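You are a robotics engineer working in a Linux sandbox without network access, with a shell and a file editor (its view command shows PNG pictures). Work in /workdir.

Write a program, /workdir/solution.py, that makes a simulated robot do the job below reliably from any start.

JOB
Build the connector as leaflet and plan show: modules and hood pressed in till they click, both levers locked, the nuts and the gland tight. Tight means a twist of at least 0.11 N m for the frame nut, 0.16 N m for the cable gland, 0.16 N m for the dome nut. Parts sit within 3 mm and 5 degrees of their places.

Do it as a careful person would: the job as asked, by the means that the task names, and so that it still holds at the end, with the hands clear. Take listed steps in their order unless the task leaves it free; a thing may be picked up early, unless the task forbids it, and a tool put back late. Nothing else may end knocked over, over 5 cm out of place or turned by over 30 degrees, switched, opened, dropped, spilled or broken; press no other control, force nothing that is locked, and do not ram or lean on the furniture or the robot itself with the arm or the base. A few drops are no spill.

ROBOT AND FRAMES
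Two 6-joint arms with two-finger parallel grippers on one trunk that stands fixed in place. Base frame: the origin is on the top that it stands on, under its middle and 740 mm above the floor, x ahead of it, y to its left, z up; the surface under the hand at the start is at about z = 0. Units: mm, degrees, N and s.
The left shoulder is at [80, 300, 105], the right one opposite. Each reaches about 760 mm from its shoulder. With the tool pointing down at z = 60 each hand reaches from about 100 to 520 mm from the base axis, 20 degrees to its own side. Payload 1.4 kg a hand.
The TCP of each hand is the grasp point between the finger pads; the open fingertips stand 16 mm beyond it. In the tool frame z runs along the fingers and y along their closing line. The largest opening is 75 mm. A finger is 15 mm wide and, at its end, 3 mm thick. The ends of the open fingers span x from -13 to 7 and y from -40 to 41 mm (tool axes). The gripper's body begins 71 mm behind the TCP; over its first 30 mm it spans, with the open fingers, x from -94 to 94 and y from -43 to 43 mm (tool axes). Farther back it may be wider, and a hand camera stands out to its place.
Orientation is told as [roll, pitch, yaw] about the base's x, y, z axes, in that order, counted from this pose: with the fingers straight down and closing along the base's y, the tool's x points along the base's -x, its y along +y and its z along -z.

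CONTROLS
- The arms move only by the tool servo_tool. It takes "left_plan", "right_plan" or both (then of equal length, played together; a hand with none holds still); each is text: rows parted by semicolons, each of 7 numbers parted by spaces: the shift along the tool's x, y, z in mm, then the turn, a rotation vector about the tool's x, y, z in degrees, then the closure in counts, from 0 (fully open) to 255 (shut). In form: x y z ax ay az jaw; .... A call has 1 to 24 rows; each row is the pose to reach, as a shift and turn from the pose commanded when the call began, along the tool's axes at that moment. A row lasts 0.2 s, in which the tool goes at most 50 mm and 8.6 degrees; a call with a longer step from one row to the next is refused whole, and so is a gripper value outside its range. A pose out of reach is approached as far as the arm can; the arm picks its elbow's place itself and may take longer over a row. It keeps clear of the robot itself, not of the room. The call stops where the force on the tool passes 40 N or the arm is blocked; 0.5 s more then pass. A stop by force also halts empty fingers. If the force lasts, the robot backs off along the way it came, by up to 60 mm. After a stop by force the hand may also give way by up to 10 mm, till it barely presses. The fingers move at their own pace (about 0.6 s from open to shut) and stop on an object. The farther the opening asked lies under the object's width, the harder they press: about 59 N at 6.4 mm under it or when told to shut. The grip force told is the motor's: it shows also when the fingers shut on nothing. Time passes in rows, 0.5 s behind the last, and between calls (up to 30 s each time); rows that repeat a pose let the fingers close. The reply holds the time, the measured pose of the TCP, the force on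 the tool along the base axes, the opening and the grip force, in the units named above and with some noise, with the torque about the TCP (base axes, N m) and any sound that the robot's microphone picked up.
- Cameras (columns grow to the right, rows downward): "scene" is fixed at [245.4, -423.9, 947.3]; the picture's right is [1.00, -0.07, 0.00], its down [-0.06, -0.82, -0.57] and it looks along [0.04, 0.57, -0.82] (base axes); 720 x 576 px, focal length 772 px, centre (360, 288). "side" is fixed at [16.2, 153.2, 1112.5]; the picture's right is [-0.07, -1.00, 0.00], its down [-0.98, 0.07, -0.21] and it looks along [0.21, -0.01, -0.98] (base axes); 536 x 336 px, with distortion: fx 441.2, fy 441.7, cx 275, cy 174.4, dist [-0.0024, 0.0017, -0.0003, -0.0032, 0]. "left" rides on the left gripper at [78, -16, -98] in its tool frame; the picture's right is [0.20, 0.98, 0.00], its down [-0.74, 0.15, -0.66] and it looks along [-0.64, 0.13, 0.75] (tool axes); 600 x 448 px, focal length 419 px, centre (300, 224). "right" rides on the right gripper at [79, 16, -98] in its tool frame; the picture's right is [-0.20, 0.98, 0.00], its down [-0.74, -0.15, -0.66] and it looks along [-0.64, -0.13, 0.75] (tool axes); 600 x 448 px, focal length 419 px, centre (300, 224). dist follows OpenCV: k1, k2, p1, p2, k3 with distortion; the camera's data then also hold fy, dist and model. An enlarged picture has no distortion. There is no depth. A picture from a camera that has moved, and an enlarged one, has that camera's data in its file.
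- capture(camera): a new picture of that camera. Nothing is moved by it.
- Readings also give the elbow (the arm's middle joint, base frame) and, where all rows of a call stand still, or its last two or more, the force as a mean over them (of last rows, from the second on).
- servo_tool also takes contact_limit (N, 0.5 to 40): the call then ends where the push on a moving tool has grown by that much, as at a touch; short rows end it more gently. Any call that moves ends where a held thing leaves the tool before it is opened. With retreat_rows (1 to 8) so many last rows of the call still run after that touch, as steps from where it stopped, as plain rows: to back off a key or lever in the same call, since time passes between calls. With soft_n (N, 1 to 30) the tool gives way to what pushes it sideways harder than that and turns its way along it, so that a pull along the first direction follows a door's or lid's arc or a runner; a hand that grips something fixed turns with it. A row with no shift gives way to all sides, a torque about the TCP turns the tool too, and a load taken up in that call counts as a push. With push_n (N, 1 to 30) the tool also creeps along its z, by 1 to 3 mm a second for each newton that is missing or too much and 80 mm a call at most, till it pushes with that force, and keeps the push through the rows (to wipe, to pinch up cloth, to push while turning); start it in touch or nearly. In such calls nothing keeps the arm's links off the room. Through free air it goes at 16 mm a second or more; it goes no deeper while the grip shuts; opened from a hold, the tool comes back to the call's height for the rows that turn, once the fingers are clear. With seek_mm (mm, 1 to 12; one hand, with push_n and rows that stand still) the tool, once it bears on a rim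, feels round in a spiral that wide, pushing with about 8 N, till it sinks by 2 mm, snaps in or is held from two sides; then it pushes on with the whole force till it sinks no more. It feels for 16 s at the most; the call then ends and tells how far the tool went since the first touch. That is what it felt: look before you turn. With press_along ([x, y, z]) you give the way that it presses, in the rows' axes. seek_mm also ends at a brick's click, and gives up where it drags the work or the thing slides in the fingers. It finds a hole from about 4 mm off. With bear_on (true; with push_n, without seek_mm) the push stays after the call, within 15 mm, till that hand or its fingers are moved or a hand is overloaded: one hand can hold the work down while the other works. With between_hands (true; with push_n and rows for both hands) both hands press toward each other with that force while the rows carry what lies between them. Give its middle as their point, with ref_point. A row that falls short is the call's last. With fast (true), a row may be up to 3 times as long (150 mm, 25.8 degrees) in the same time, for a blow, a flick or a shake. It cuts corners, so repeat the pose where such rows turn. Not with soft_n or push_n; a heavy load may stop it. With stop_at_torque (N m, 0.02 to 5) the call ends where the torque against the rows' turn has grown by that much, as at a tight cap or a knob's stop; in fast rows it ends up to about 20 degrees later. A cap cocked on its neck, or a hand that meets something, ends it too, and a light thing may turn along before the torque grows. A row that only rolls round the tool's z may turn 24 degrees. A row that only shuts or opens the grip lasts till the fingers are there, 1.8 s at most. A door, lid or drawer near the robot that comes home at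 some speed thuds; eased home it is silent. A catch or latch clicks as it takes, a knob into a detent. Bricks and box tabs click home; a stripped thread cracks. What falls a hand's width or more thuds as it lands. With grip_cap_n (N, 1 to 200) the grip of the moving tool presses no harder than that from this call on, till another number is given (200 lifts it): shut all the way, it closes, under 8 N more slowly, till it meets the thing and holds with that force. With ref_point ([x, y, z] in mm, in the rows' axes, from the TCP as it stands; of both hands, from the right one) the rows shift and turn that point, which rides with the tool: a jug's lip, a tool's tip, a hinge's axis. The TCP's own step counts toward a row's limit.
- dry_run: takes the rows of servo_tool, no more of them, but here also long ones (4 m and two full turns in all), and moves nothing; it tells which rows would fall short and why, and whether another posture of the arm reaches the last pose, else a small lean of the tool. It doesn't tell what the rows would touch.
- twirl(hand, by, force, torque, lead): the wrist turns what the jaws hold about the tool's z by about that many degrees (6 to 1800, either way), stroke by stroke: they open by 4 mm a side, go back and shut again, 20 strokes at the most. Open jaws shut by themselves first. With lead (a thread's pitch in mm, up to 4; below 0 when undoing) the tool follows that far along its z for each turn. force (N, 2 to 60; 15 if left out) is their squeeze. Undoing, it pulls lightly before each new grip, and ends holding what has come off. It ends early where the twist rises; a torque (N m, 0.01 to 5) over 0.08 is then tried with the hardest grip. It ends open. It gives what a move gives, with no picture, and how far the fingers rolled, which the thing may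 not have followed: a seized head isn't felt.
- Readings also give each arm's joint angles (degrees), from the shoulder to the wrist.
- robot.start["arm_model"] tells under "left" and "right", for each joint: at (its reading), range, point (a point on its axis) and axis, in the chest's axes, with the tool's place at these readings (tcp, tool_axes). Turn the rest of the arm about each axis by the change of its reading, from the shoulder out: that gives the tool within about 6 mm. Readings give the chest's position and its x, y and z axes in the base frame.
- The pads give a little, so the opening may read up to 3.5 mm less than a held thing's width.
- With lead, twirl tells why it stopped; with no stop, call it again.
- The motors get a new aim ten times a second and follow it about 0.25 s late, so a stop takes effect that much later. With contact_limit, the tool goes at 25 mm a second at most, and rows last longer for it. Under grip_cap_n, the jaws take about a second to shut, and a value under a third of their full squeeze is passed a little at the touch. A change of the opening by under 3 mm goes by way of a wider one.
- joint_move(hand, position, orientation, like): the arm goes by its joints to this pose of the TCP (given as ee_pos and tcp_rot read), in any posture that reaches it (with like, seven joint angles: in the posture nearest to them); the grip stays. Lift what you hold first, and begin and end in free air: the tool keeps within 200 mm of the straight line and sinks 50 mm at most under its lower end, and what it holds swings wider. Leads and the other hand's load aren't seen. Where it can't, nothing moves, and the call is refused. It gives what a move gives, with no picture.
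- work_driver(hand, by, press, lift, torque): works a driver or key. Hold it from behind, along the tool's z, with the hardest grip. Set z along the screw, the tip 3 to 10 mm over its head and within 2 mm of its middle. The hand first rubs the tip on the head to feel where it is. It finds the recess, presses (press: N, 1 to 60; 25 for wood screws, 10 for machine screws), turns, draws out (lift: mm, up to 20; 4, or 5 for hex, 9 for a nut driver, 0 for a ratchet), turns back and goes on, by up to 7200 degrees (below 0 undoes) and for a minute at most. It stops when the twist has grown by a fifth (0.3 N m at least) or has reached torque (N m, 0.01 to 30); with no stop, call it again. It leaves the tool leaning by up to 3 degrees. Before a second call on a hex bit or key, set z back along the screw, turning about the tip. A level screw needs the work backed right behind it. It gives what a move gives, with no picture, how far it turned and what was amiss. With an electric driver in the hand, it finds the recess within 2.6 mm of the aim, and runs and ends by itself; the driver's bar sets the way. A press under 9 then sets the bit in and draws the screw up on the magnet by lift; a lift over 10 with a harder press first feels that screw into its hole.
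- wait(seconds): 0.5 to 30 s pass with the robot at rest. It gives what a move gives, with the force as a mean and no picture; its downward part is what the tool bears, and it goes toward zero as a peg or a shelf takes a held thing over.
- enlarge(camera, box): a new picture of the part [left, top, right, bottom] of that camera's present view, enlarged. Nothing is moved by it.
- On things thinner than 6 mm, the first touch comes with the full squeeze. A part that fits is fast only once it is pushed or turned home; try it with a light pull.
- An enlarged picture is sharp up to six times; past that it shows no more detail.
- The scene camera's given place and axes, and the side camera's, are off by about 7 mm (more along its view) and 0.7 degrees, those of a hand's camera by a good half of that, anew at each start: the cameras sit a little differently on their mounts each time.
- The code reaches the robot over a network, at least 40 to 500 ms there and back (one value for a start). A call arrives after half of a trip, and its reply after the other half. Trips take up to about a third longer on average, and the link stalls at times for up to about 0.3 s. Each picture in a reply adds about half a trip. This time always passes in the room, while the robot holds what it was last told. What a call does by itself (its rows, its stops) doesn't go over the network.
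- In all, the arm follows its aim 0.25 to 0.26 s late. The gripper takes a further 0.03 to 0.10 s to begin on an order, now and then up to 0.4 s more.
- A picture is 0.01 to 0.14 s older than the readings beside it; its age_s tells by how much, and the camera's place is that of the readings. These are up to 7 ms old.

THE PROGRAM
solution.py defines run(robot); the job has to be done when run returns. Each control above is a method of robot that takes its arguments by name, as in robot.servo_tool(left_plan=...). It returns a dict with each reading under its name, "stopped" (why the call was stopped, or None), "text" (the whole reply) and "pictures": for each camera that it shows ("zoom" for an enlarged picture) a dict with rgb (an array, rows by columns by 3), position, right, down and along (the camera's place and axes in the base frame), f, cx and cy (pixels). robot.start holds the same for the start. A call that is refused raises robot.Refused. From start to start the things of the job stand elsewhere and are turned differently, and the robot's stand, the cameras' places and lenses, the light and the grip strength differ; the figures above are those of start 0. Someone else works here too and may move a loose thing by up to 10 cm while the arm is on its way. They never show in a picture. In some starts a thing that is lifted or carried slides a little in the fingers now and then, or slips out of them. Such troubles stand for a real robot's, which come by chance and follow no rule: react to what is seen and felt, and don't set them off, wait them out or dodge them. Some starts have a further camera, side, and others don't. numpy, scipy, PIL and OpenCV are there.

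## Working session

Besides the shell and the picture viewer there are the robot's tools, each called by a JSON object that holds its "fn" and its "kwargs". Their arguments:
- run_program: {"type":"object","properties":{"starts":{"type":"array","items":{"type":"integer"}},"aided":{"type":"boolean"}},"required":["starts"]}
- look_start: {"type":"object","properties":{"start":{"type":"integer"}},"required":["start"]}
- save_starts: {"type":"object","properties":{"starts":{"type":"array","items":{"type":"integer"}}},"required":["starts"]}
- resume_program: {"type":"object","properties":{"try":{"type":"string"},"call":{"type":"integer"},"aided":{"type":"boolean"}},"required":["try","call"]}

Start 0 reads:
clock: 0.0
left_ee_pos: [397.3, 296.7, 112.4]
left_tcp_rot: [-0.3, 1.1, -0.1]
left_contact_force: [0.7, 0.2, 0.4]
left_ft_torque: [0.01, -0.01, -0.03]
left_grip_width: 75.0
left_grasp_force: 0.0
left_joint angles: [0.4, 25.6, 0.0, 76.2, 79.3, 89.7, 0.3]
left_elbow: [193.3, 298.3, 343.0]
right_ee_pos: [397.5, -297.0, 119.2]
right_tcp_rot: [0.2, 1.8, 0.1]
right_contact_force: [-1.3, -0.3, -0.2]
right_ft_torque: [0.0, 0.01, -0.01]
right_grip_width: 74.9
right_grasp_force: 0.0
right_joint angles: [0.4, 26.4, 0.0, 73.7, 81.8, 89.8, 0.3]
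right_elbow: [195.3, -298.2, 341.6]
chest position: [-0.0, 0.0, 105.0]
chest axes: [[1.0, 0.0, 0.0], [0.0, 1.0, 0.0], [0.0, 0.0, 1.0]]
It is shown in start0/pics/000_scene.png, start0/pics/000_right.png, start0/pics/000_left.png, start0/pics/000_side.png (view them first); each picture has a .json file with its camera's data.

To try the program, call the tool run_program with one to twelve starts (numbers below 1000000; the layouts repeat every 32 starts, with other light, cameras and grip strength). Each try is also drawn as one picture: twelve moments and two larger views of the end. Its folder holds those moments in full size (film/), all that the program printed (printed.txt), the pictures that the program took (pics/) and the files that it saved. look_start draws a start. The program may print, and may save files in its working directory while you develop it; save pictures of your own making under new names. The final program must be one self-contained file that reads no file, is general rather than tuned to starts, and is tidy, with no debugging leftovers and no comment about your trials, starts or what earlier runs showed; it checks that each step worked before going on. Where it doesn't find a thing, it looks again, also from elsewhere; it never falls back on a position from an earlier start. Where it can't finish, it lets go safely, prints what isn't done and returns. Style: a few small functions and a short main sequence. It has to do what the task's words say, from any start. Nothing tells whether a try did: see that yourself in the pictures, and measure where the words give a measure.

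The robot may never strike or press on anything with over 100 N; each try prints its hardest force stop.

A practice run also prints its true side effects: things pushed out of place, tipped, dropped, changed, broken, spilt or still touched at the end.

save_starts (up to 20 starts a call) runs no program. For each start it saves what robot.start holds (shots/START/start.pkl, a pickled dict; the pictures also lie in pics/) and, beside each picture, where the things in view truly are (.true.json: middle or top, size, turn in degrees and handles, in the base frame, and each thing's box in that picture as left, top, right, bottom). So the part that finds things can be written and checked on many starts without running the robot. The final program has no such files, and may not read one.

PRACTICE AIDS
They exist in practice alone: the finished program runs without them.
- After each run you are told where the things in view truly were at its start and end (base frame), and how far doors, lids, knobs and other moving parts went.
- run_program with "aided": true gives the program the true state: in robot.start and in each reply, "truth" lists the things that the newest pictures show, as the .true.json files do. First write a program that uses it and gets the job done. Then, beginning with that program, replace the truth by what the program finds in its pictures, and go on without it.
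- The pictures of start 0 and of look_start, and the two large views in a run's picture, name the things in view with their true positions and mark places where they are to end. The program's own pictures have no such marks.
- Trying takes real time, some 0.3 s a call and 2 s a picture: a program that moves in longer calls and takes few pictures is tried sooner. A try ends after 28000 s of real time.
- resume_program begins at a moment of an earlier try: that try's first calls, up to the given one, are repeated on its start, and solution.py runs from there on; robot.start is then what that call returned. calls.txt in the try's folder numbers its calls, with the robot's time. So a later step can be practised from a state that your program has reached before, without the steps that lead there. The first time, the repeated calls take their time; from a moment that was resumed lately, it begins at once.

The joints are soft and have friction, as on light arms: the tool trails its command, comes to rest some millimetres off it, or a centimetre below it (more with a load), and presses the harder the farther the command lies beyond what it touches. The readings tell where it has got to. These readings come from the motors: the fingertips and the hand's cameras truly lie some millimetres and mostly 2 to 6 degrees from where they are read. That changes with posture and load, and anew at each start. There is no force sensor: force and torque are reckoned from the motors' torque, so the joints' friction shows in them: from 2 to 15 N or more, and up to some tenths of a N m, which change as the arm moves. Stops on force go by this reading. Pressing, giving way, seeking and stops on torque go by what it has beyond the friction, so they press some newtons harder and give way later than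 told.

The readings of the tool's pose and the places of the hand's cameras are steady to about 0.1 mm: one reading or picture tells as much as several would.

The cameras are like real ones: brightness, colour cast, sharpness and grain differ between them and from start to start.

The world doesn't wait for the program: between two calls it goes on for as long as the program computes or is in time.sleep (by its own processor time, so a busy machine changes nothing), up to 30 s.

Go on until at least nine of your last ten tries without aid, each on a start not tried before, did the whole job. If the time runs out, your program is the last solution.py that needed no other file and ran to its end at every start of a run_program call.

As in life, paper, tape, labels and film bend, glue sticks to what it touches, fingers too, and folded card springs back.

```bash
cd /workdir; ls -laR . | head -60; cat start0/pics/*.json; nproc; free -g; python3 -V; pip list 2>/dev/null
```

```text
.:
total 16
drwxr-xr-x  4 agent agent 4096 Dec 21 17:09 .
drwxr-xr-x 22 root  root  4096 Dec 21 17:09 ..
drwxr-xr-x  2 agent agent 4096 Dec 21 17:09 pics
drwxr-xr-x  3 agent agent 4096 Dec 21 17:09 start0

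./pics:
total 8
drwxr-xr-x 2 agent agent 4096 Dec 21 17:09 .
drwxr-xr-x 4 agent agent 4096 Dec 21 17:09 ..

./start0:
total 12
drwxr-xr-x 3 agent agent 4096 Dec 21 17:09 .
drwxr-xr-x 4 agent agent 4096 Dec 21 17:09 ..
drwxr-xr-x 2 agent agent 4096 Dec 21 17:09 pics

./start0/pics:
total 1432
drwxr-xr-x 2 agent agent   4096 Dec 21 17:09 .
drwxr-xr-x 3 agent agent   4096 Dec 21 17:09 ..
-rw-r--r-- 1 agent agent    194 Jan  1  1970 000_left.json
-rw-r--r-- 1 agent agent 309641 Jan  1  1970 000_left.png
-rw-r--r-- 1 agent agent    198 Jan  1  1970 000_right.json
-rw-r--r-- 1 agent agent 273601 Jan  1  1970 000_right.png
-rw-r--r-- 1 agent agent    195 Jan  1  1970 000_scene.json
-rw-r--r-- 1 agent agent 596667 Jan  1  1970 000_scene.png
-rw-r--r-- 1 agent agent    272 Jan  1  1970 000_side.json
-rw-r--r-- 1 agent agent 255697 Jan  1  1970 000_side.png
{"position": [320.2, 280.3, 211.6], "right": [-0.203, 0.9791, -0.0008], "down": [0.7521, 0.1565, 0.6402], "along": [0.627, 0.1293, -0.7682], "f": 419.0, "cx": 300.0, "cy": 224.0, "age_s": 0.047}{"position": [321.4, -281.3, 220.8], "right": [0.2007, 0.9797, -0.0032], "down": [0.7602, -0.1537, 0.6311], "along": [0.6178, -0.1291, -0.7756], "f": 419.0, "cx": 300.0, "cy": 224.0, "age_s": 0.025}{"position": [245.4, -423.9, 947.3], "right": [0.9973, -0.0736, 0.0], "down": [-0.0606, -0.8215, -0.567], "along": [0.0417, 0.5655, -0.8237], "f": 771.9, "cx": 360.0, "cy": 288.0, "age_s": 0.048}{"position": [16.2, 153.2, 1112.5], "right": [-0.0716, -0.9974, 0.0], "down": [-0.9754, 0.07, -0.2091], "along": [0.2086, -0.015, -0.9779], "f": 441.2, "cx": 275.0, "cy": 174.4, "fy": 441.7, "dist": [-0.0024, 0.0017, -0.0003, -0.0032, 0], "model": "radial", "age_s": 0.05}2
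               total        used        free      shared  buff/cache   available
Mem:               3           0           3           0           0           3
Swap:              0           0           0
Python 3.13.15
```

View /workdir/start0/pics/000_scene.png

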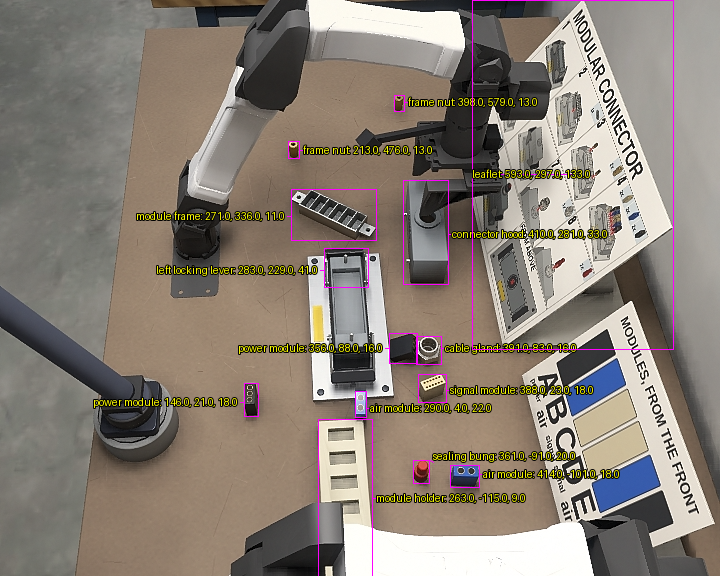

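View /workdir/start0/pics/000_right.png

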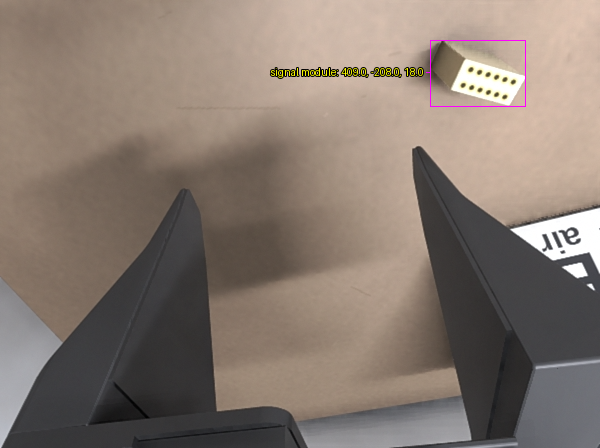

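View /workdir/start0/pics/000_left.png

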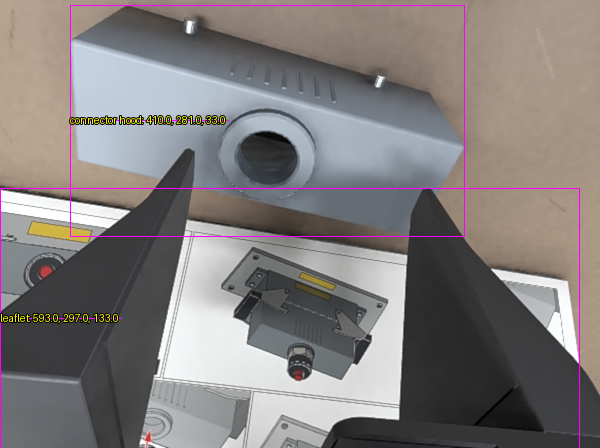

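View /workdir/start0/pics/000_side.png

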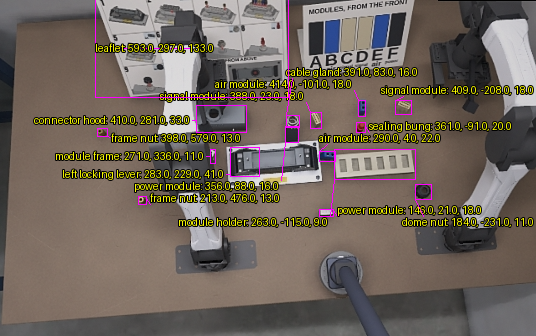

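{"fn": "save_starts", "kwargs": {"starts": [0,1,2,3,4,5,6,7,8,9,10,11,12,13,14,15]}}

```text
shots/0: start.pkl, pics/000_scene.true.json, pics/000_right.true.json, pics/000_left.true.json, pics/000_side.true.json
shots/1: start.pkl, pics/000_scene.true.json, pics/000_right.true.json, pics/000_left.true.json, pics/000_side.true.json
shots/2: start.pkl, pics/000_scene.true.json, pics/000_right.true.json, pics/000_left.true.json, pics/000_side.true.json
shots/3: start.pkl, pics/000_scene.true.json, pics/000_right.true.json, pics/000_left.true.json, pics/000_side.true.json
shots/4: start.pkl, pics/000_scene.true.json, pics/000_right.true.json, pics/000_left.true.json, pics/000_side.true.json
shots/5: start.pkl, pics/000_scene.true.json, pics/000_right.true.json, pics/000_left.true.json, pics/000_side.true.json
shots/6: start.pkl, pics/000_scene.true.json, pics/000_right.true.json, pics/000_left.true.json, pics/000_side.true.json
shots/7: start.pkl, pics/000_scene.true.json, pics/000_right.true.json, pics/000_left.true.json, pics/000_side.true.json
shots/8: start.pkl, pics/000_scene.true.json, pics/000_right.true.json, pics/000_left.true.json, pics/000_side.true.json
shots/9: start.pkl, pics/000_scene.true.json, pics/000_right.true.json, pics/000_left.true.json, pics/000_side.true.json
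shots/10: start.pkl, pics/000_scene.true.json, pics/000_right.true.json, pics/000_left.true.json, pics/000_side.true.json
shots/11: start.pkl, pics/000_scene.true.json, pics/000_right.true.json, pics/000_left.true.json, pics/000_side.true.json
shots/12: start.pkl, pics/000_scene.true.json, pics/000_right.true.json, pics/000_left.true.json, pics/000_side.true.json
shots/13: start.pkl, pics/000_scene.true.json, pics/000_right.true.json, pics/000_left.true.json, pics/000_side.true.json
shots/14: start.pkl, pics/000_scene.true.json, pics/000_right.true.json, pics/000_left.true.json, pics/000_side.true.json
shots/15: start.pkl, pics/000_scene.true.json, pics/000_right.true.json, pics/000_left.true.json, pics/000_side.true.json
```

{"fn": "look_start", "kwargs": {"start": 1}}

```text
clock: 0.0
left_ee_pos: [397.5, 297.2, 122.1]
left_tcp_rot: [-0.2, 1.3, 0.0]
left_contact_force: [0.6, -0.1, 0.9]
left_ft_torque: [0.01, 0.02, 0.01]
left_grip_width: 74.9
left_grasp_force: 0.1
left_joint angles: [0.4, 25.9, 0.0, 73.6, 81.8, 89.8, 0.4]
left_elbow: [195.3, 300.2, 342.5]
right_ee_pos: [398.4, -297.7, 125.8]
right_tcp_rot: [0.1, 1.4, -0.1]
right_contact_force: [1.0, 0.0, 1.7]
right_ft_torque: [-0.01, 0.01, 0.01]
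right_grip_width: 75.1
right_grasp_force: 0.1
right_joint angles: [0.3, 26.4, 0.0, 72.1, 82.9, 89.9, 0.4]
right_elbow: [195.6, -298.0, 341.4]
chest position: [-0.0, 0.1, 105.0]
chest axes: [[1.0, 0.0, 0.0], [0.0, 1.0, 0.0], [0.0, 0.0, 1.0]]
pictures: runs/002_start1/pics/000_scene.png, runs/002_start1/pics/000_right.png, runs/002_start1/pics/000_left.png, runs/002_start1/pics/000_side.png
```

```bash
cd /workdir; ls shots/0 shots/0/pics; cat shots/0/pics/000_side.true.json; echo; cat shots/0/pics/000_scene.true.json; python3 -c "
import pickle
d=pickle.load(open('shots/0/start.pkl','rb'))
for k,v in d.items():
    if k=='pictures':
        for c,p in v.items(): print(c,{a:(b.shape if a=='rgb' else b) for a,b in p.items()})
    else: print(k,repr(v))
"; python3 -c "
import cv2,scipy,numpy,PIL;print(cv2.__version__,scipy.__version__,numpy.__version__,PIL.__version__)"; python3 -c "import torch"; python3 -c "import sklearn"; python3 -c "import mujoco"; python3 -c "import matplotlib"; which gcc g++ cc
```

```text
shots/0:
pics
start.pkl

shots/0/pics:
000_left.json
000_left.png
000_left.true.json
000_right.json
000_right.png
000_right.true.json
000_scene.json
000_scene.png
000_scene.true.json
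000_side.json
000_side.png
000_side.true.json
{"time_s": 0.0, "things": [{"name": "module frame", "centre": [271.0, 336.0, 11.0], "size": [144.0, 37.0, 22.0], "yaw": -34.0, "tilt": 0, "foot_top_z": [0.0, 22.0], "box": [210, 149, 215, 163]}, {"name": "sealing bung", "centre": [361.0, -91.0, 20.0], "size": [18.0, 18.0, 40.0], "yaw": 99.0, "tilt": 0, "foot_top_z": [0.0, 40.0], "box": [356, 122, 365, 132]}, {"name": "frame nut", "centre": [398.0, 579.0, 13.0], "size": [16.0, 16.0, 26.0], "yaw": 142.0, "tilt": 0, "foot_top_z": [0.0, 26.0], "box": [97, 128, 107, 136]}, {"name": "frame nut", "centre": [213.0, 476.0, 13.0], "size": [16.0, 16.0, 26.0], "yaw": 178.0, "tilt": 0, "foot_top_z": [0.0, 26.0], "box": [138, 196, 146, 204]}, {"name": "power module", "centre": [146.0, 21.0, 18.0], "size": [14.0, 31.0, 36.0], "yaw": 179.0, "tilt": 0, "foot_top_z": [0.0, 36.0], "box": [319, 209, 333, 216]}, {"name": "air module", "centre": [290.0, 4.0, 22.0], "size": [14.0, 31.0, 36.0], "yaw": 175.0, "tilt": 19, "foot_top_z": [0.0, 44.0], "box": [319, 151, 335, 161]}, {"name": "signal module", "centre": [388.0, 23.0, 18.0], "size": [14.0, 31.0, 36.0], "yaw": 109.0, "tilt": 0, "foot_top_z": [0.0, 36.0], "box": [310, 112, 321, 128]}, {"name": "signal module", "centre": [409.0, -208.0, 18.0], "size": [14.0, 31.0, 36.0], "yaw": -29.0, "tilt": 0, "foot_top_z": [0.0, 36.0], "box": [395, 100, 411, 114]}, {"name": "air module", "centre": [414.0, -101.0, 18.0], "size": [14.0, 31.0, 36.0], "yaw": -96.0, "tilt": 0, "foot_top_z": [0.0, 36.0], "box": [358, 100, 365, 116]}, {"name": "power module", "centre": [356.0, 88.0, 16.0], "size": [14.0, 31.0, 36.0], "yaw": -6.0, "tilt": 55, "foot_top_z": [-1.0, 32.0], "box": [285, 126, 298, 142]}, {"name": "connector hood", "centre": [410.0, 281.0, 33.0], "size": [155.0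, 62.0, 65.0], "yaw": -93.0, "tilt": 0, "foot_top_z": [0.0, 65.0], "box": [196, 105, 246, 132]}, {"name": "cable gland", "centre": [391.0, 83.0, 16.0], "size": [32.0, 37.0, 31.0], "yaw": -78.0, "tilt": 0, "foot_top_z": [0.0, 31.0], "box": [286, 115, 299, 127]}, {"name": "dome nut", "centre": [184.0, -231.0, 11.0], "size": [36.0, 36.0, 22.0], "yaw": -156.0, "tilt": 0, "foot_top_z": [0.0, 23.0], "box": [415, 184, 431, 199]}, {"name": "left locking lever", "centre": [283.0, 229.0, 41.0], "handles": [[283.0, 242.0, 34.0]], "moves": "turns", "axis": [-1.0, 0.0, 0.0], "pivot": [283.0, 185.0, 42.0], "now": 35.0, "shut_open": [0.0, 35.0], "box": [230, 147, 259, 176]}, {"name": "leaflet", "centre": [593.0, 297.0, 133.0], "size": [420.0, 193.0, 265.0], "yaw": -89.0, "tilt": 0, "foot_top_z": [0.0, 265.0], "box": [95, -1, 288, 97]}, {"name": "module holder", "centre": [263.0, -115.0, 9.0], "size": [200.0, 60.0, 18.0], "yaw": -90.0, "tilt": 0, "foot_top_z": [0.0, 18.0], "box": [334, 149, 415, 179]}]}
{"time_s": 0.0, "things": [{"name": "module frame", "centre": [271.0, 336.0, 11.0], "size": [144.0, 37.0, 22.0], "yaw": -34.0, "tilt": 0, "foot_top_z": [0.0, 22.0], "box": [291, 189, 376, 240]}, {"name": "sealing bung", "centre": [361.0, -91.0, 20.0], "size": [18.0, 18.0, 40.0], "yaw": 99.0, "tilt": 0, "foot_top_z": [0.0, 40.0], "box": [413, 460, 429, 483]}, {"name": "frame nut", "centre": [398.0, 579.0, 13.0], "size": [16.0, 16.0, 26.0], "yaw": 142.0, "tilt": 0, "foot_top_z": [0.0, 26.0], "box": [394, 95, 404, 111]}, {"name": "frame nut", "centre": [213.0, 476.0, 13.0], "size": [16.0, 16.0, 26.0], "yaw": 178.0, "tilt": 0, "foot_top_z": [0.0, 26.0], "box": [288, 141, 299, 158]}, {"name": "power module", "centre": [146.0, 21.0, 18.0], "size": [14.0, 31.0, 36.0], "yaw": 179.0, "tilt": 0, "foot_top_z":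 [0.0, 36.0], "box": [244, 383, 258, 416]}, {"name": "air module", "centre": [290.0, 4.0, 22.0], "size": [14.0, 31.0, 36.0], "yaw": 175.0, "tilt": 19, "foot_top_z": [0.0, 44.0], "box": [355, 391, 366, 417]}, {"name": "signal module", "centre": [388.0, 23.0, 18.0], "size": [14.0, 31.0, 36.0], "yaw": 109.0, "tilt": 0, "foot_top_z": [0.0, 36.0], "box": [418, 374, 446, 402]}, {"name": "signal module", "centre": [409.0, -208.0, 18.0], "size": [14.0, 31.0, 36.0], "yaw": -29.0, "tilt": 0, "foot_top_z": [0.0, 36.0]}, {"name": "air module", "centre": [414.0, -101.0, 18.0], "size": [14.0, 31.0, 36.0], "yaw": -96.0, "tilt": 0, "foot_top_z": [0.0, 36.0], "box": [450, 465, 479, 487]}, {"name": "power module", "centre": [356.0, 88.0, 16.0], "size": [14.0, 31.0, 36.0], "yaw": -6.0, "tilt": 55, "foot_top_z": [-1.0, 32.0], "box": [389, 333, 417, 363]}, {"name": "connector hood", "centre": [410.0, 281.0, 33.0], "size": [155.0, 62.0, 65.0], "yaw": -93.0, "tilt": 0, "foot_top_z": [0.0, 65.0], "box": [403, 180, 448, 284]}, {"name": "cable gland", "centre": [391.0, 83.0, 16.0], "size": [32.0, 37.0, 31.0], "yaw": -78.0, "tilt": 0, "foot_top_z": [0.0, 31.0], "box": [416, 336, 441, 364]}, {"name": "dome nut", "centre": [184.0, -231.0, 11.0], "size": [36.0, 36.0, 22.0], "yaw": -156.0, "tilt": 0, "foot_top_z": [0.0, 23.0]}, {"name": "left locking lever", "centre": [283.0, 229.0, 41.0], "handles": [[283.0, 242.0, 34.0]], "moves": "turns", "axis": [-1.0, 0.0, 0.0], "pivot": [283.0, 185.0, 42.0], "now": 35.0, "shut_open": [0.0, 35.0], "box": [324, 248, 368, 287]}, {"name": "leaflet", "centre": [593.0, 297.0, 133.0], "size": [420.0, 193.0, 265.0], "yaw": -89.0, "tilt": 0, "foot_top_z": [0.0, 265.0], "box": [472, 0, 673, 349]}, {"name": "module holder", "centre": [263.0, -115.0, 9.0], "size": [200.0, 60.0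, 18.0], "yaw": -90.0, "tilt": 0, "foot_top_z": [0.0, 18.0], "box": [318, 419, 372, 576]}]}stopped None
text 'clock: 0.0\nleft_ee_pos: [397.3, 296.7, 112.4]\nleft_tcp_rot: [-0.3, 1.1, -0.1]\nleft_contact_force: [0.7, 0.2, 0.4]\nleft_ft_torque: [0.01, -0.01, -0.03]\nleft_grip_width: 75.0\nleft_grasp_force: 0.0\nleft_joint angles: [0.4, 25.6, 0.0, 76.2, 79.3, 89.7, 0.3]\nleft_elbow: [193.3, 298.3, 343.0]\nright_ee_pos: [397.5, -297.0, 119.2]\nright_tcp_rot: [0.2, 1.8, 0.1]\nright_contact_force: [-1.3, -0.3, -0.2]\nright_ft_torque: [0.0, 0.01, -0.01]\nright_grip_width: 74.9\nright_grasp_force: 0.0\nright_joint angles: [0.4, 26.4, 0.0, 73.7, 81.8, 89.8, 0.3]\nright_elbow: [195.3, -298.2, 341.6]\nchest position: [-0.0, 0.0, 105.0]\nchest axes: [[1.0, 0.0, 0.0], [0.0, 1.0, 0.0], [0.0, 0.0, 1.0]]'
clock 0.0
left_ee_pos [397.3, 296.7, 112.4]
left_tcp_rot [-0.3, 1.1, -0.1]
left_contact_force [0.7, 0.2, 0.4]
left_ft_torque [0.01, -0.01, -0.03]
left_grip_width 75.0
left_grasp_force 0.0
left_joint angles [0.4, 25.6, 0.0, 76.2, 79.3, 89.7, 0.3]
left_elbow [193.3, 298.3, 343.0]
right_ee_pos [397.5, -297.0, 119.2]
right_tcp_rot [0.2, 1.8, 0.1]
right_contact_force [-1.3, -0.3, -0.2]
right_ft_torque [0.0, 0.01, -0.01]
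right_grip_width 74.9
right_grasp_force 0.0
right_joint angles [0.4, 26.4, 0.0, 73.7, 81.8, 89.8, 0.3]
right_elbow [195.3, -298.2, 341.6]
chest position [-0.0, 0.0, 105.0]
chest axes [[1.0, 0.0, 0.0], [0.0, 1.0, 0.0], [0.0, 0.0, 1.0]]
scene {'position': array([ 245.4, -423.9,  947.3]), 'right': array([ 0.9973, -0.0736,  0.    ]), 'down': array([-0.0606, -0.8215, -0.567 ]), 'along': array([ 0.0417,  0.5655, -0.8237]), 'f': 771.9, 'cx': 360.0, 'cy': 288.0, 'age_s': 0.048, 'rgb': (576, 720, 3)}
right {'position': array([ 321.4, -281.3,  220.8]), 'right': array([ 0.2007,  0.9797, -0.0032]), 'down': array([ 0.7602, -0.1537,  0.6311]), 'along': array([ 0.6178, -0.1291, -0.7756]), 'f': 419.0, 'cx': 300.0, 'cy': 224.0, 'age_s': 0.025, 'rgb': (448, 600, 3)}
left {'position': array([320.2, 280.3, 211.6]), 'right': array([-2.030e-01,  9.791e-01, -8.000e-04]), 'down': array([0.7521, 0.1565, 0.6402]), 'along': array([ 0.627 ,  0.1293, -0.7682]), 'f': 419.0, 'cx': 300.0, 'cy': 224.0, 'age_s': 0.047, 'rgb': (448, 600, 3)}
side {'position': array([  16.2,  153.2, 1112.5]), 'right': array([-0.0716, -0.9974,  0.    ]), 'down': array([-0.9754,  0.07  , -0.2091]), 'along': array([ 0.2086, -0.015 , -0.9779]), 'f': 441.2, 'cx': 275.0, 'cy': 174.4, 'fy': 441.7, 'dist': array([-0.0024,  0.0017, -0.0003, -0.0032,  0.    ]), 'model': 'radial', 'age_s': 0.05, 'rgb': (336, 536, 3)}
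arm_model {'left': {'at': [0.4, 25.59, 0.0, 76.22, 79.33, 89.73, 0.33], 'range': [[-148.0, 173.0], [-88.0, 118.0], [0.0, 0.0], [2.0, 175.0], [-88.0, 88.0], [2.0, 178.0], [-118.0, 118.0]], 'point': [[60.0, 300.0, -40.9], [80.0, 299.8, 0.0], [80.0, 299.8, 0.0], [194.0, 299.1, 238.1], [446.1, 297.3, 246.7], [484.1, 297.1, 171.9], [443.9, 297.2, 137.4]], 'axis': [[0.0, 0.0, -1.0], [0.0069, 1.0, 0.0], [0.0, 0.0, 0.0], [0.0069, 1.0, 0.0], [0.0069, 1.0, 0.0], [0.9998, -0.0069, -0.02], [0.0201, 0.0046, 0.9998]], 'slides': [False, False, False, False, False, False, False], 'tcp': [397.3, 296.6, 7.3], 'tool_axes': [[-0.9998, 0.0012, 0.0201], [0.0011, 1.0, -0.0046], [-0.0201, -0.0046, -0.9998]]}, 'right': {'at': [0.35, 26.4, 0.0, 73.68, 81.76, 89.75, 0.28], 'range': [[-148.0, 173.0], [-88.0, 118.0], [0.0, 0.0], [2.0, 175.0], [-88.0, 88.0], [2.0, 178.0], [-118.0, 118.0]], 'point': [[60.0, -300.0, -40.9], [80.0, -299.9, 0.0], [80.0, -299.9, 0.0], [197.4, -299.1, 236.5], [449.1, -297.6, 252.7], [486.2, -297.4, 177.5], [445.6, -297.5, 143.5]], 'axis': [[0.0, 0.0, 1.0], [-0.0062, 1.0, 0.0], [0.0, 0.0, 0.0], [-0.0062, 1.0, 0.0], [-0.0062, 1.0, 0.0], [-0.9995, -0.0062, 0.0321], [-0.0322, 0.0041, -0.9995]], 'slides': [False, False, False, False, False, False, False], 'tcp': [397.4, -297.0, 13.9], 'tool_axes': [[-0.9995, -0.0013, 0.0321], [-0.0012, 1.0, 0.0041], [-0.0322, 0.0041, -0.9995]]}}
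4.12.0 1.16.1 2.3.5 12.3.0Traceback (most recent call last):
  File "<string>", line 1, in <module>
    import torch
ModuleNotFoundError: No module named 'torch'
Traceback (most recent call last):
  File "<string>", line 1, in <module>
    import sklearn
ModuleNotFoundError: No module named 'sklearn'
Traceback (most recent call last):
  File "<string>", line 1, in <module>
    import matplotlib
ModuleNotFoundError: No module named 'matplotlib'
which: no gcc in (/usr/local/sbin:/usr/local/bin:/usr/sbin:/usr/bin:/sbin:/bin)
which: no g++ in (/usr/local/sbin:/usr/local/bin:/usr/sbin:/usr/bin:/sbin:/bin)
which: no cc in (/usr/local/sbin:/usr/local/bin:/usr/sbin:/usr/bin:/sbin:/bin)
```

View /workdir/runs/002_start1/pics/000_scene.png

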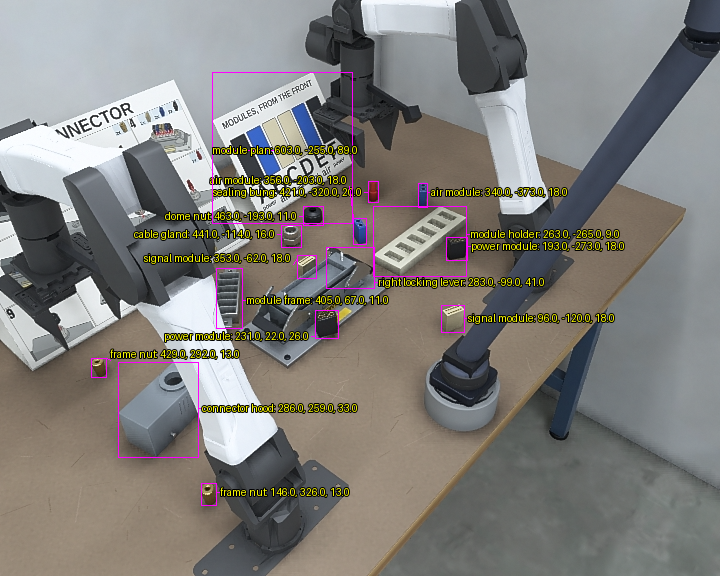

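View /workdir/shots/0/pics/000_scene.png

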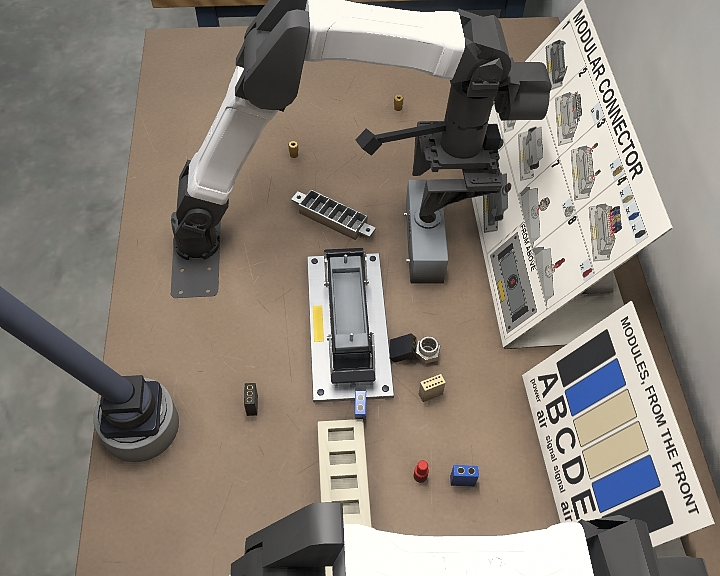

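```bash
cd /workdir; cat > summ.py <<'E'
import json,glob,pickle,sys
import numpy as np
for s in map(int,sys.argv[1:]):
    th={}
    for f in glob.glob(f'shots/{s}/pics/*.true.json'):
        for t in json.load(open(f))['things']:
            th[(t['name'],tuple(t['centre']))]=t
    d=pickle.load(open(f'shots/{s}/start.pkl','rb'))
    print('==',s,{c:(np.round(p['position']).tolist(),p['f'],p['rgb'].shape[:2]) for c,p in d['pictures'].items()})
    for k in sorted(th):
        t=th[k]; print('   ',t['name'],t['centre'],t.get('size'),t.get('yaw'),t.get('tilt'),t.get('pivot',''),t.get('axis',''),t.get('now',''))
E
python3 summ.py 0 1 2 3 4 5 6 7
python3 - <<'E'
from PIL import Image
for k in range(2):
  W=Image.new('RGB',(720*3,576*3))
  for i in range(9):
    s=k*8+i
    if s>15: continue
    W.paste(Image.open(f'/workdir/shots/{s}/pics/000_scene.png').resize((720,576)),(i%3*720,i//3*576))
  W.save(f'/workdir/pics/m{k}.png')
E
```

```text
== 0 {'scene': ([245.0, -424.0, 947.0], 771.9, (576, 720)), 'right': ([321.0, -281.0, 221.0], 419.0, (448, 600)), 'left': ([320.0, 280.0, 212.0], 419.0, (448, 600)), 'side': ([16.0, 153.0, 1112.0], 441.2, (336, 536))}
    air module [290.0, 4.0, 22.0] [14.0, 31.0, 36.0] 175.0 19   
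    air module [414.0, -101.0, 18.0] [14.0, 31.0, 36.0] -96.0 0   
    cable gland [391.0, 83.0, 16.0] [32.0, 37.0, 31.0] -78.0 0   
    connector hood [410.0, 281.0, 33.0] [155.0, 62.0, 65.0] -93.0 0   
    dome nut [184.0, -231.0, 11.0] [36.0, 36.0, 22.0] -156.0 0   
    frame nut [213.0, 476.0, 13.0] [16.0, 16.0, 26.0] 178.0 0   
    frame nut [398.0, 579.0, 13.0] [16.0, 16.0, 26.0] 142.0 0   
    leaflet [593.0, 297.0, 133.0] [420.0, 193.0, 265.0] -89.0 0   
    left locking lever [283.0, 229.0, 41.0] None None None [283.0, 185.0, 42.0] [-1.0, 0.0, 0.0] 35.0
    module frame [271.0, 336.0, 11.0] [144.0, 37.0, 22.0] -34.0 0   
    module holder [263.0, -115.0, 9.0] [200.0, 60.0, 18.0] -90.0 0   
    power module [146.0, 21.0, 18.0] [14.0, 31.0, 36.0] 179.0 0   
    power module [356.0, 88.0, 16.0] [14.0, 31.0, 36.0] -6.0 55   
    sealing bung [361.0, -91.0, 20.0] [18.0, 18.0, 40.0] 99.0 0   
    signal module [388.0, 23.0, 18.0] [14.0, 31.0, 36.0] 109.0 0   
    signal module [409.0, -208.0, 18.0] [14.0, 31.0, 36.0] -29.0 0   
== 1 {'scene': ([-305.0, 571.0, 747.0], 687.0, (576, 720)), 'right': ([323.0, -282.0, 227.0], 419.0, (448, 600)), 'left': ([322.0, 281.0, 221.0], 419.0, (448, 600)), 'side': ([-696.0, 1042.0, 1180.0], 461.4, (336, 536))}
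    air module [340.0, -373.0, 18.0] [14.0, 31.0, 36.0] -143.0 0   
    air module [356.0, -203.0, 18.0] [14.0, 31.0, 36.0] 62.0 0   
    cable gland [441.0, -114.0, 16.0] [32.0, 37.0, 31.0] -117.0 0   
    connector hood [286.0, 259.0, 33.0] [155.0, 62.0, 65.0] 100.0 0   
    dome nut [463.0, -193.0, 11.0] [36.0, 36.0, 22.0] -33.0 0   
    frame nut [146.0, 326.0, 13.0] [16.0, 16.0, 26.0] -74.0 0   
    frame nut [429.0, 292.0, 13.0] [16.0, 16.0, 26.0] -30.0 0   
    module frame [405.0, 67.0, 11.0] [144.0, 37.0, 22.0] -45.0 0   
    module holder [263.0, -265.0, 9.0] [200.0, 60.0, 18.0] -90.0 0   
    module plan [603.0, -255.0, 89.0] [270.0, 143.0, 179.0] -88.0 0   
    power module [193.0, -273.0, 18.0] [14.0, 31.0, 36.0] -33.0 0   
    power module [231.0, 22.0, 26.0] [14.0, 31.0, 36.0] -28.0 0   
    right locking lever [283.0, -99.0, 41.0] None None None [283.0, -55.0, 42.0] [1.0, 0.0, 0.0] 35.0
    sealing bung [421.0, -320.0, 20.0] [18.0, 18.0, 40.0] 7.0 0   
    signal module [96.0, -120.0, 18.0] [14.0, 31.0, 36.0] 158.0 0   
    signal module [353.0, -62.0, 18.0] [14.0, 31.0, 36.0] 178.0 0   
== 2 {'scene': ([-317.0, -424.0, 796.0], 650.3, (576, 720)), 'right': ([320.0, -282.0, 225.0], 419.0, (448, 600)), 'left': ([321.0, 280.0, 214.0], 419.0, (448, 600)), 'side': ([-209.0, 33.0, 1451.0], 461.4, (336, 536))}
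    air module [346.0, 340.0, 18.0] [14.0, 31.0, 36.0] 125.0 0   
    air module [371.0, -112.0, 18.0] [14.0, 31.0, 36.0] -104.0 0   
    cable gland [428.0, 298.0, 16.0] [32.0, 37.0, 31.0] 140.0 0   
    connector hood [363.0, 460.0, 33.0] [155.0, 62.0, 65.0] -97.0 0   
    dome nut [139.0, 35.0, 11.0] [36.0, 36.0, 22.0] -68.0 0   
    frame nut [150.0, 201.0, 13.0] [16.0, 16.0, 26.0] -148.0 0   
    frame nut [262.0, 372.0, 13.0] [16.0, 16.0, 26.0] -77.0 0   
    leaflet [582.0, 404.0, 133.0] [420.0, 193.0, 265.0] -95.0 0   
    left locking lever [283.0, 279.0, 41.0] None None None [283.0, 235.0, 42.0] [-1.0, 0.0, 0.0] 35.0
    module frame [154.0, 510.0, 11.0] [144.0, 37.0, 22.0] -153.0 0   
    power module [189.0, 132.0, 18.0] [14.0, 31.0, 36.0] 57.0 0   
    power module [381.0, 228.0, 18.0] [14.0, 31.0, 36.0] -90.0 0   
    right locking lever [283.0, 101.0, 41.0] None None None [283.0, 145.0, 42.0] [1.0, 0.0, 0.0] 35.0
    sealing bung [360.0, -59.0, 20.0] [18.0, 18.0, 40.0] 168.0 0   
    signal module [343.0, -200.0, 18.0] [14.0, 31.0, 36.0] -15.0 0   
    signal module [466.0, -124.0, 18.0] [14.0, 31.0, 36.0] -35.0 0   
== 3 {'scene': ([378.0, 445.0, 976.0], 600.1, (576, 720)), 'right': ([322.0, -281.0, 226.0], 419.0, (448, 600)), 'left': ([321.0, 282.0, 216.0], 419.0, (448, 600)), 'side': ([-584.0, 819.0, 662.0], 461.4, (336, 536))}
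    air module [173.0, -163.0, 18.0] [14.0, 31.0, 36.0] -5.0 0   
    air module [190.0, -314.0, 18.0] [14.0, 31.0, 36.0] 86.0 0   
    cable gland [342.0, -516.0, 16.0] [32.0, 37.0, 31.0] 10.0 0   
    connector hood [317.0, 30.0, 33.0] [155.0, 62.0, 65.0] -17.0 0   
    dome nut [392.0, -223.0, 11.0] [36.0, 36.0, 22.0] 173.0 0   
    frame nut [245.0, 287.0, 13.0] [16.0, 16.0, 26.0] 8.0 0   
    frame nut [412.0, -118.0, 13.0] [16.0, 16.0, 26.0] 45.0 0   
    left locking lever [283.0, -121.0, 41.0] None None None [283.0, -165.0, 42.0] [-1.0, 0.0, 0.0] 35.0
    module frame [174.0, 24.0, 11.0] [144.0, 37.0, 22.0] 100.0 0   
    module holder [263.0, -465.0, 9.0] [200.0, 60.0, 18.0] -90.0 0   
    power module [200.0, -175.0, 7.0] [14.0, 31.0, 36.0] -27.0 90   
    power module [487.0, -452.0, 18.0] [14.0, 31.0, 36.0] -59.0 0   
    right locking lever [283.0, -299.0, 41.0] None None None [283.0, -255.0, 42.0] [1.0, 0.0, 0.0] 35.0
    sealing bung [467.0, -391.0, 20.0] [18.0, 18.0, 40.0] -37.0 0   
    signal module [156.0, -417.0, 18.0] [14.0, 31.0, 36.0] 32.0 0   
    signal module [331.0, -197.0, 26.0] [14.0, 31.0, 36.0] 130.0 0   
== 4 {'scene': ([-192.0, -283.0, 890.0], 762.7, (576, 720)), 'right': ([322.0, -282.0, 223.0], 419.0, (448, 600)), 'left': ([321.0, 282.0, 204.0], 419.0, (448, 600)), 'side': ([281.0, 878.0, 890.0], 338.1, (336, 536))}
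    air module [379.0, 156.0, 18.0] [14.0, 31.0, 36.0] -139.0 0   
    air module [440.0, 199.0, 18.0] [14.0, 31.0, 36.0] 159.0 0   
    cable gland [464.0, 97.0, 16.0] [32.0, 37.0, 31.0] 139.0 0   
    connector hood [313.0, 409.0, 33.0] [155.0, 62.0, 65.0] 168.0 0   
    dome nut [152.0, -7.0, 11.0] [36.0, 36.0, 22.0] 146.0 0   
    frame nut [274.0, 326.0, 13.0] [16.0, 16.0, 26.0] 127.0 0   
    frame nut [376.0, 276.0, 13.0] [16.0, 16.0, 26.0] -35.0 0   
    leaflet [595.0, 381.0, 133.0] [420.0, 193.0, 265.0] -94.0 0   
    left locking lever [283.0, 279.0, 41.0] None None None [283.0, 235.0, 42.0] [-1.0, 0.0, 0.0] 35.0
    module frame [311.0, 621.0, 11.0] [144.0, 37.0, 22.0] 79.0 0   
    power module [417.0, -214.0, 18.0] [14.0, 31.0, 36.0] 110.0 0   
    power module [482.0, 9.0, 18.0] [14.0, 31.0, 36.0] 147.0 0   
    right locking lever [283.0, 101.0, 41.0] None None None [283.0, 145.0, 42.0] [1.0, 0.0, 0.0] 35.0
    sealing bung [188.0, 280.0, 20.0] [18.0, 18.0, 40.0] -67.0 0   
    signal module [360.0, 83.0, 7.0] [14.0, 31.0, 36.0] 2.0 90   
    signal module [402.0, 85.0, 18.0] [14.0, 31.0, 36.0] -64.0 0   
== 5 {'scene': ([-186.0, 668.0, 781.0], 650.7, (576, 720)), 'right': ([322.0, -281.0, 222.0], 419.0, (448, 600)), 'left': ([318.0, 281.0, 214.0], 419.0, (448, 600)), 'side': ([-260.0, -579.0, 781.0], 461.4, (336, 536))}
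    air module [187.0, -228.0, 18.0] [14.0, 31.0, 36.0] 148.0 0   
    air module [434.0, -370.0, 18.0] [14.0, 31.0, 36.0] 22.0 0   
    cable gland [390.0, -26.0, 16.0] [32.0, 37.0, 31.0] 84.0 0   
    connector hood [335.0, 212.0, 33.0] [155.0, 62.0, 65.0] -159.0 0   
    dome nut [357.0, -215.0, 11.0] [36.0, 36.0, 22.0] -93.0 0   
    frame nut [217.0, 235.0, 13.0] [16.0, 16.0, 26.0] 15.0 0   
    frame nut [464.0, 283.0, 13.0] [16.0, 16.0, 26.0] 128.0 0   
    module frame [410.0, 402.0, 11.0] [144.0, 37.0, 22.0] -175.0 0   
    module holder [263.0, -265.0, 9.0] [200.0, 60.0, 18.0] -90.0 0   
    module plan [567.0, -249.0, 89.0] [270.0, 143.0, 179.0] -93.0 0   
    power module [133.0, -47.0, 18.0] [14.0, 31.0, 36.0] -11.0 0   
    power module [406.0, -139.0, 18.0] [14.0, 31.0, 36.0] -97.0 0   
    right locking lever [283.0, -99.0, 41.0] None None None [283.0, -55.0, 42.0] [1.0, 0.0, 0.0] 35.0
    sealing bung [407.0, -292.0, 20.0] [18.0, 18.0, 40.0] 56.0 0   
    signal module [342.0, -315.0, 18.0] [14.0, 31.0, 36.0] -99.0 0   
    signal module [404.0, 37.0, 18.0] [14.0, 31.0, 36.0] 159.0 0   
== 6 {'scene': ([-250.0, -425.0, 848.0], 586.7, (576, 720)), 'right': ([322.0, -281.0, 222.0], 419.0, (448, 600)), 'left': ([321.0, 281.0, 215.0], 419.0, (448, 600)), 'side': ([-139.0, 320.0, 1408.0], 461.4, (336, 536))}
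    air module [119.0, -37.0, 18.0] [14.0, 31.0, 36.0] 108.0 0   
    air module [434.0, -170.0, 18.0] [14.0, 31.0, 36.0] 10.0 0   
    cable gland [282.0, -369.0, 16.0] [32.0, 37.0, 31.0] -5.0 0   
    connector hood [369.0, 292.0, 33.0] [155.0, 62.0, 65.0] -79.0 0   
    dome nut [344.0, -95.0, 11.0] [36.0, 36.0, 22.0] 31.0 0   
    frame nut [246.0, 476.0, 13.0] [16.0, 16.0, 26.0] 48.0 0   
    frame nut [324.0, 487.0, 13.0] [16.0, 16.0, 26.0] 9.0 0   
    leaflet [559.0, 233.0, 133.0] [420.0, 193.0, 265.0] -92.0 0   
    left locking lever [283.0, 179.0, 41.0] None None None [283.0, 135.0, 42.0] [-1.0, 0.0, 0.0] 35.0
    module frame [233.0, 300.0, 11.0] [144.0, 37.0, 22.0] 71.0 0   
    module plan [553.0, -209.0, 89.0] [270.0, 143.0, 179.0] -95.0 0   
    power module [185.0, 78.0, 18.0] [14.0, 31.0, 36.0] 3.0 0   
    power module [420.0, -356.0, 18.0] [14.0, 31.0, 36.0] -155.0 0   
    sealing bung [385.0, -2.0, 20.0] [18.0, 18.0, 40.0] -143.0 0   
    signal module [98.0, -123.0, 18.0] [14.0, 31.0, 36.0] -111.0 0   
    signal module [365.0, 23.0, 7.0] [14.0, 31.0, 36.0] 110.0 90   
== 7 {'scene': ([-723.0, 986.0, 1110.0], 791.3, (576, 720)), 'right': ([322.0, -283.0, 221.0], 419.0, (448, 600)), 'left': ([321.0, 281.0, 213.0], 419.0, (448, 600)), 'side': ([-323.0, 490.0, 715.0], 461.4, (336, 536))}
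    air module [153.0, -130.0, 18.0] [14.0, 31.0, 36.0] -148.0 0   
    air module [399.0, -129.0, 18.0] [14.0, 31.0, 36.0] -93.0 0   
    cable gland [353.0, -33.0, 16.0] [32.0, 37.0, 31.0] 25.0 0   
    connector hood [369.0, 228.0, 33.0] [155.0, 62.0, 65.0] -101.0 0   
    dome nut [290.0, -605.0, 11.0] [36.0, 36.0, 22.0] -21.0 0   
    frame nut [315.0, 112.0, 13.0] [16.0, 16.0, 26.0] -21.0 0   
    frame nut [333.0, 68.0, 13.0] [16.0, 16.0, 26.0] -160.0 0   
    left locking lever [283.0, -121.0, 41.0] None None None [283.0, -165.0, 42.0] [-1.0, 0.0, 0.0] 35.0
    module frame [157.0, -2.0, 11.0] [144.0, 37.0, 22.0] 168.0 0   
    module holder [263.0, -465.0, 9.0] [200.0, 60.0, 18.0] -90.0 0   
    power module [166.0, -292.0, 18.0] [14.0, 31.0, 36.0] 159.0 0   
    power module [410.0, -203.0, 18.0] [14.0, 31.0, 36.0] -115.0 0   
    right locking lever [283.0, -299.0, 41.0] None None None [283.0, -255.0, 42.0] [1.0, 0.0, 0.0] 35.0
    sealing bung [379.0, -271.0, 20.0] [18.0, 18.0, 40.0] -27.0 0   
    signal module [354.0, -373.0, 18.0] [14.0, 31.0, 36.0] 130.0 0   
    signal module [448.0, -269.0, 18.0] [14.0, 31.0, 36.0] -175.0 0   
```

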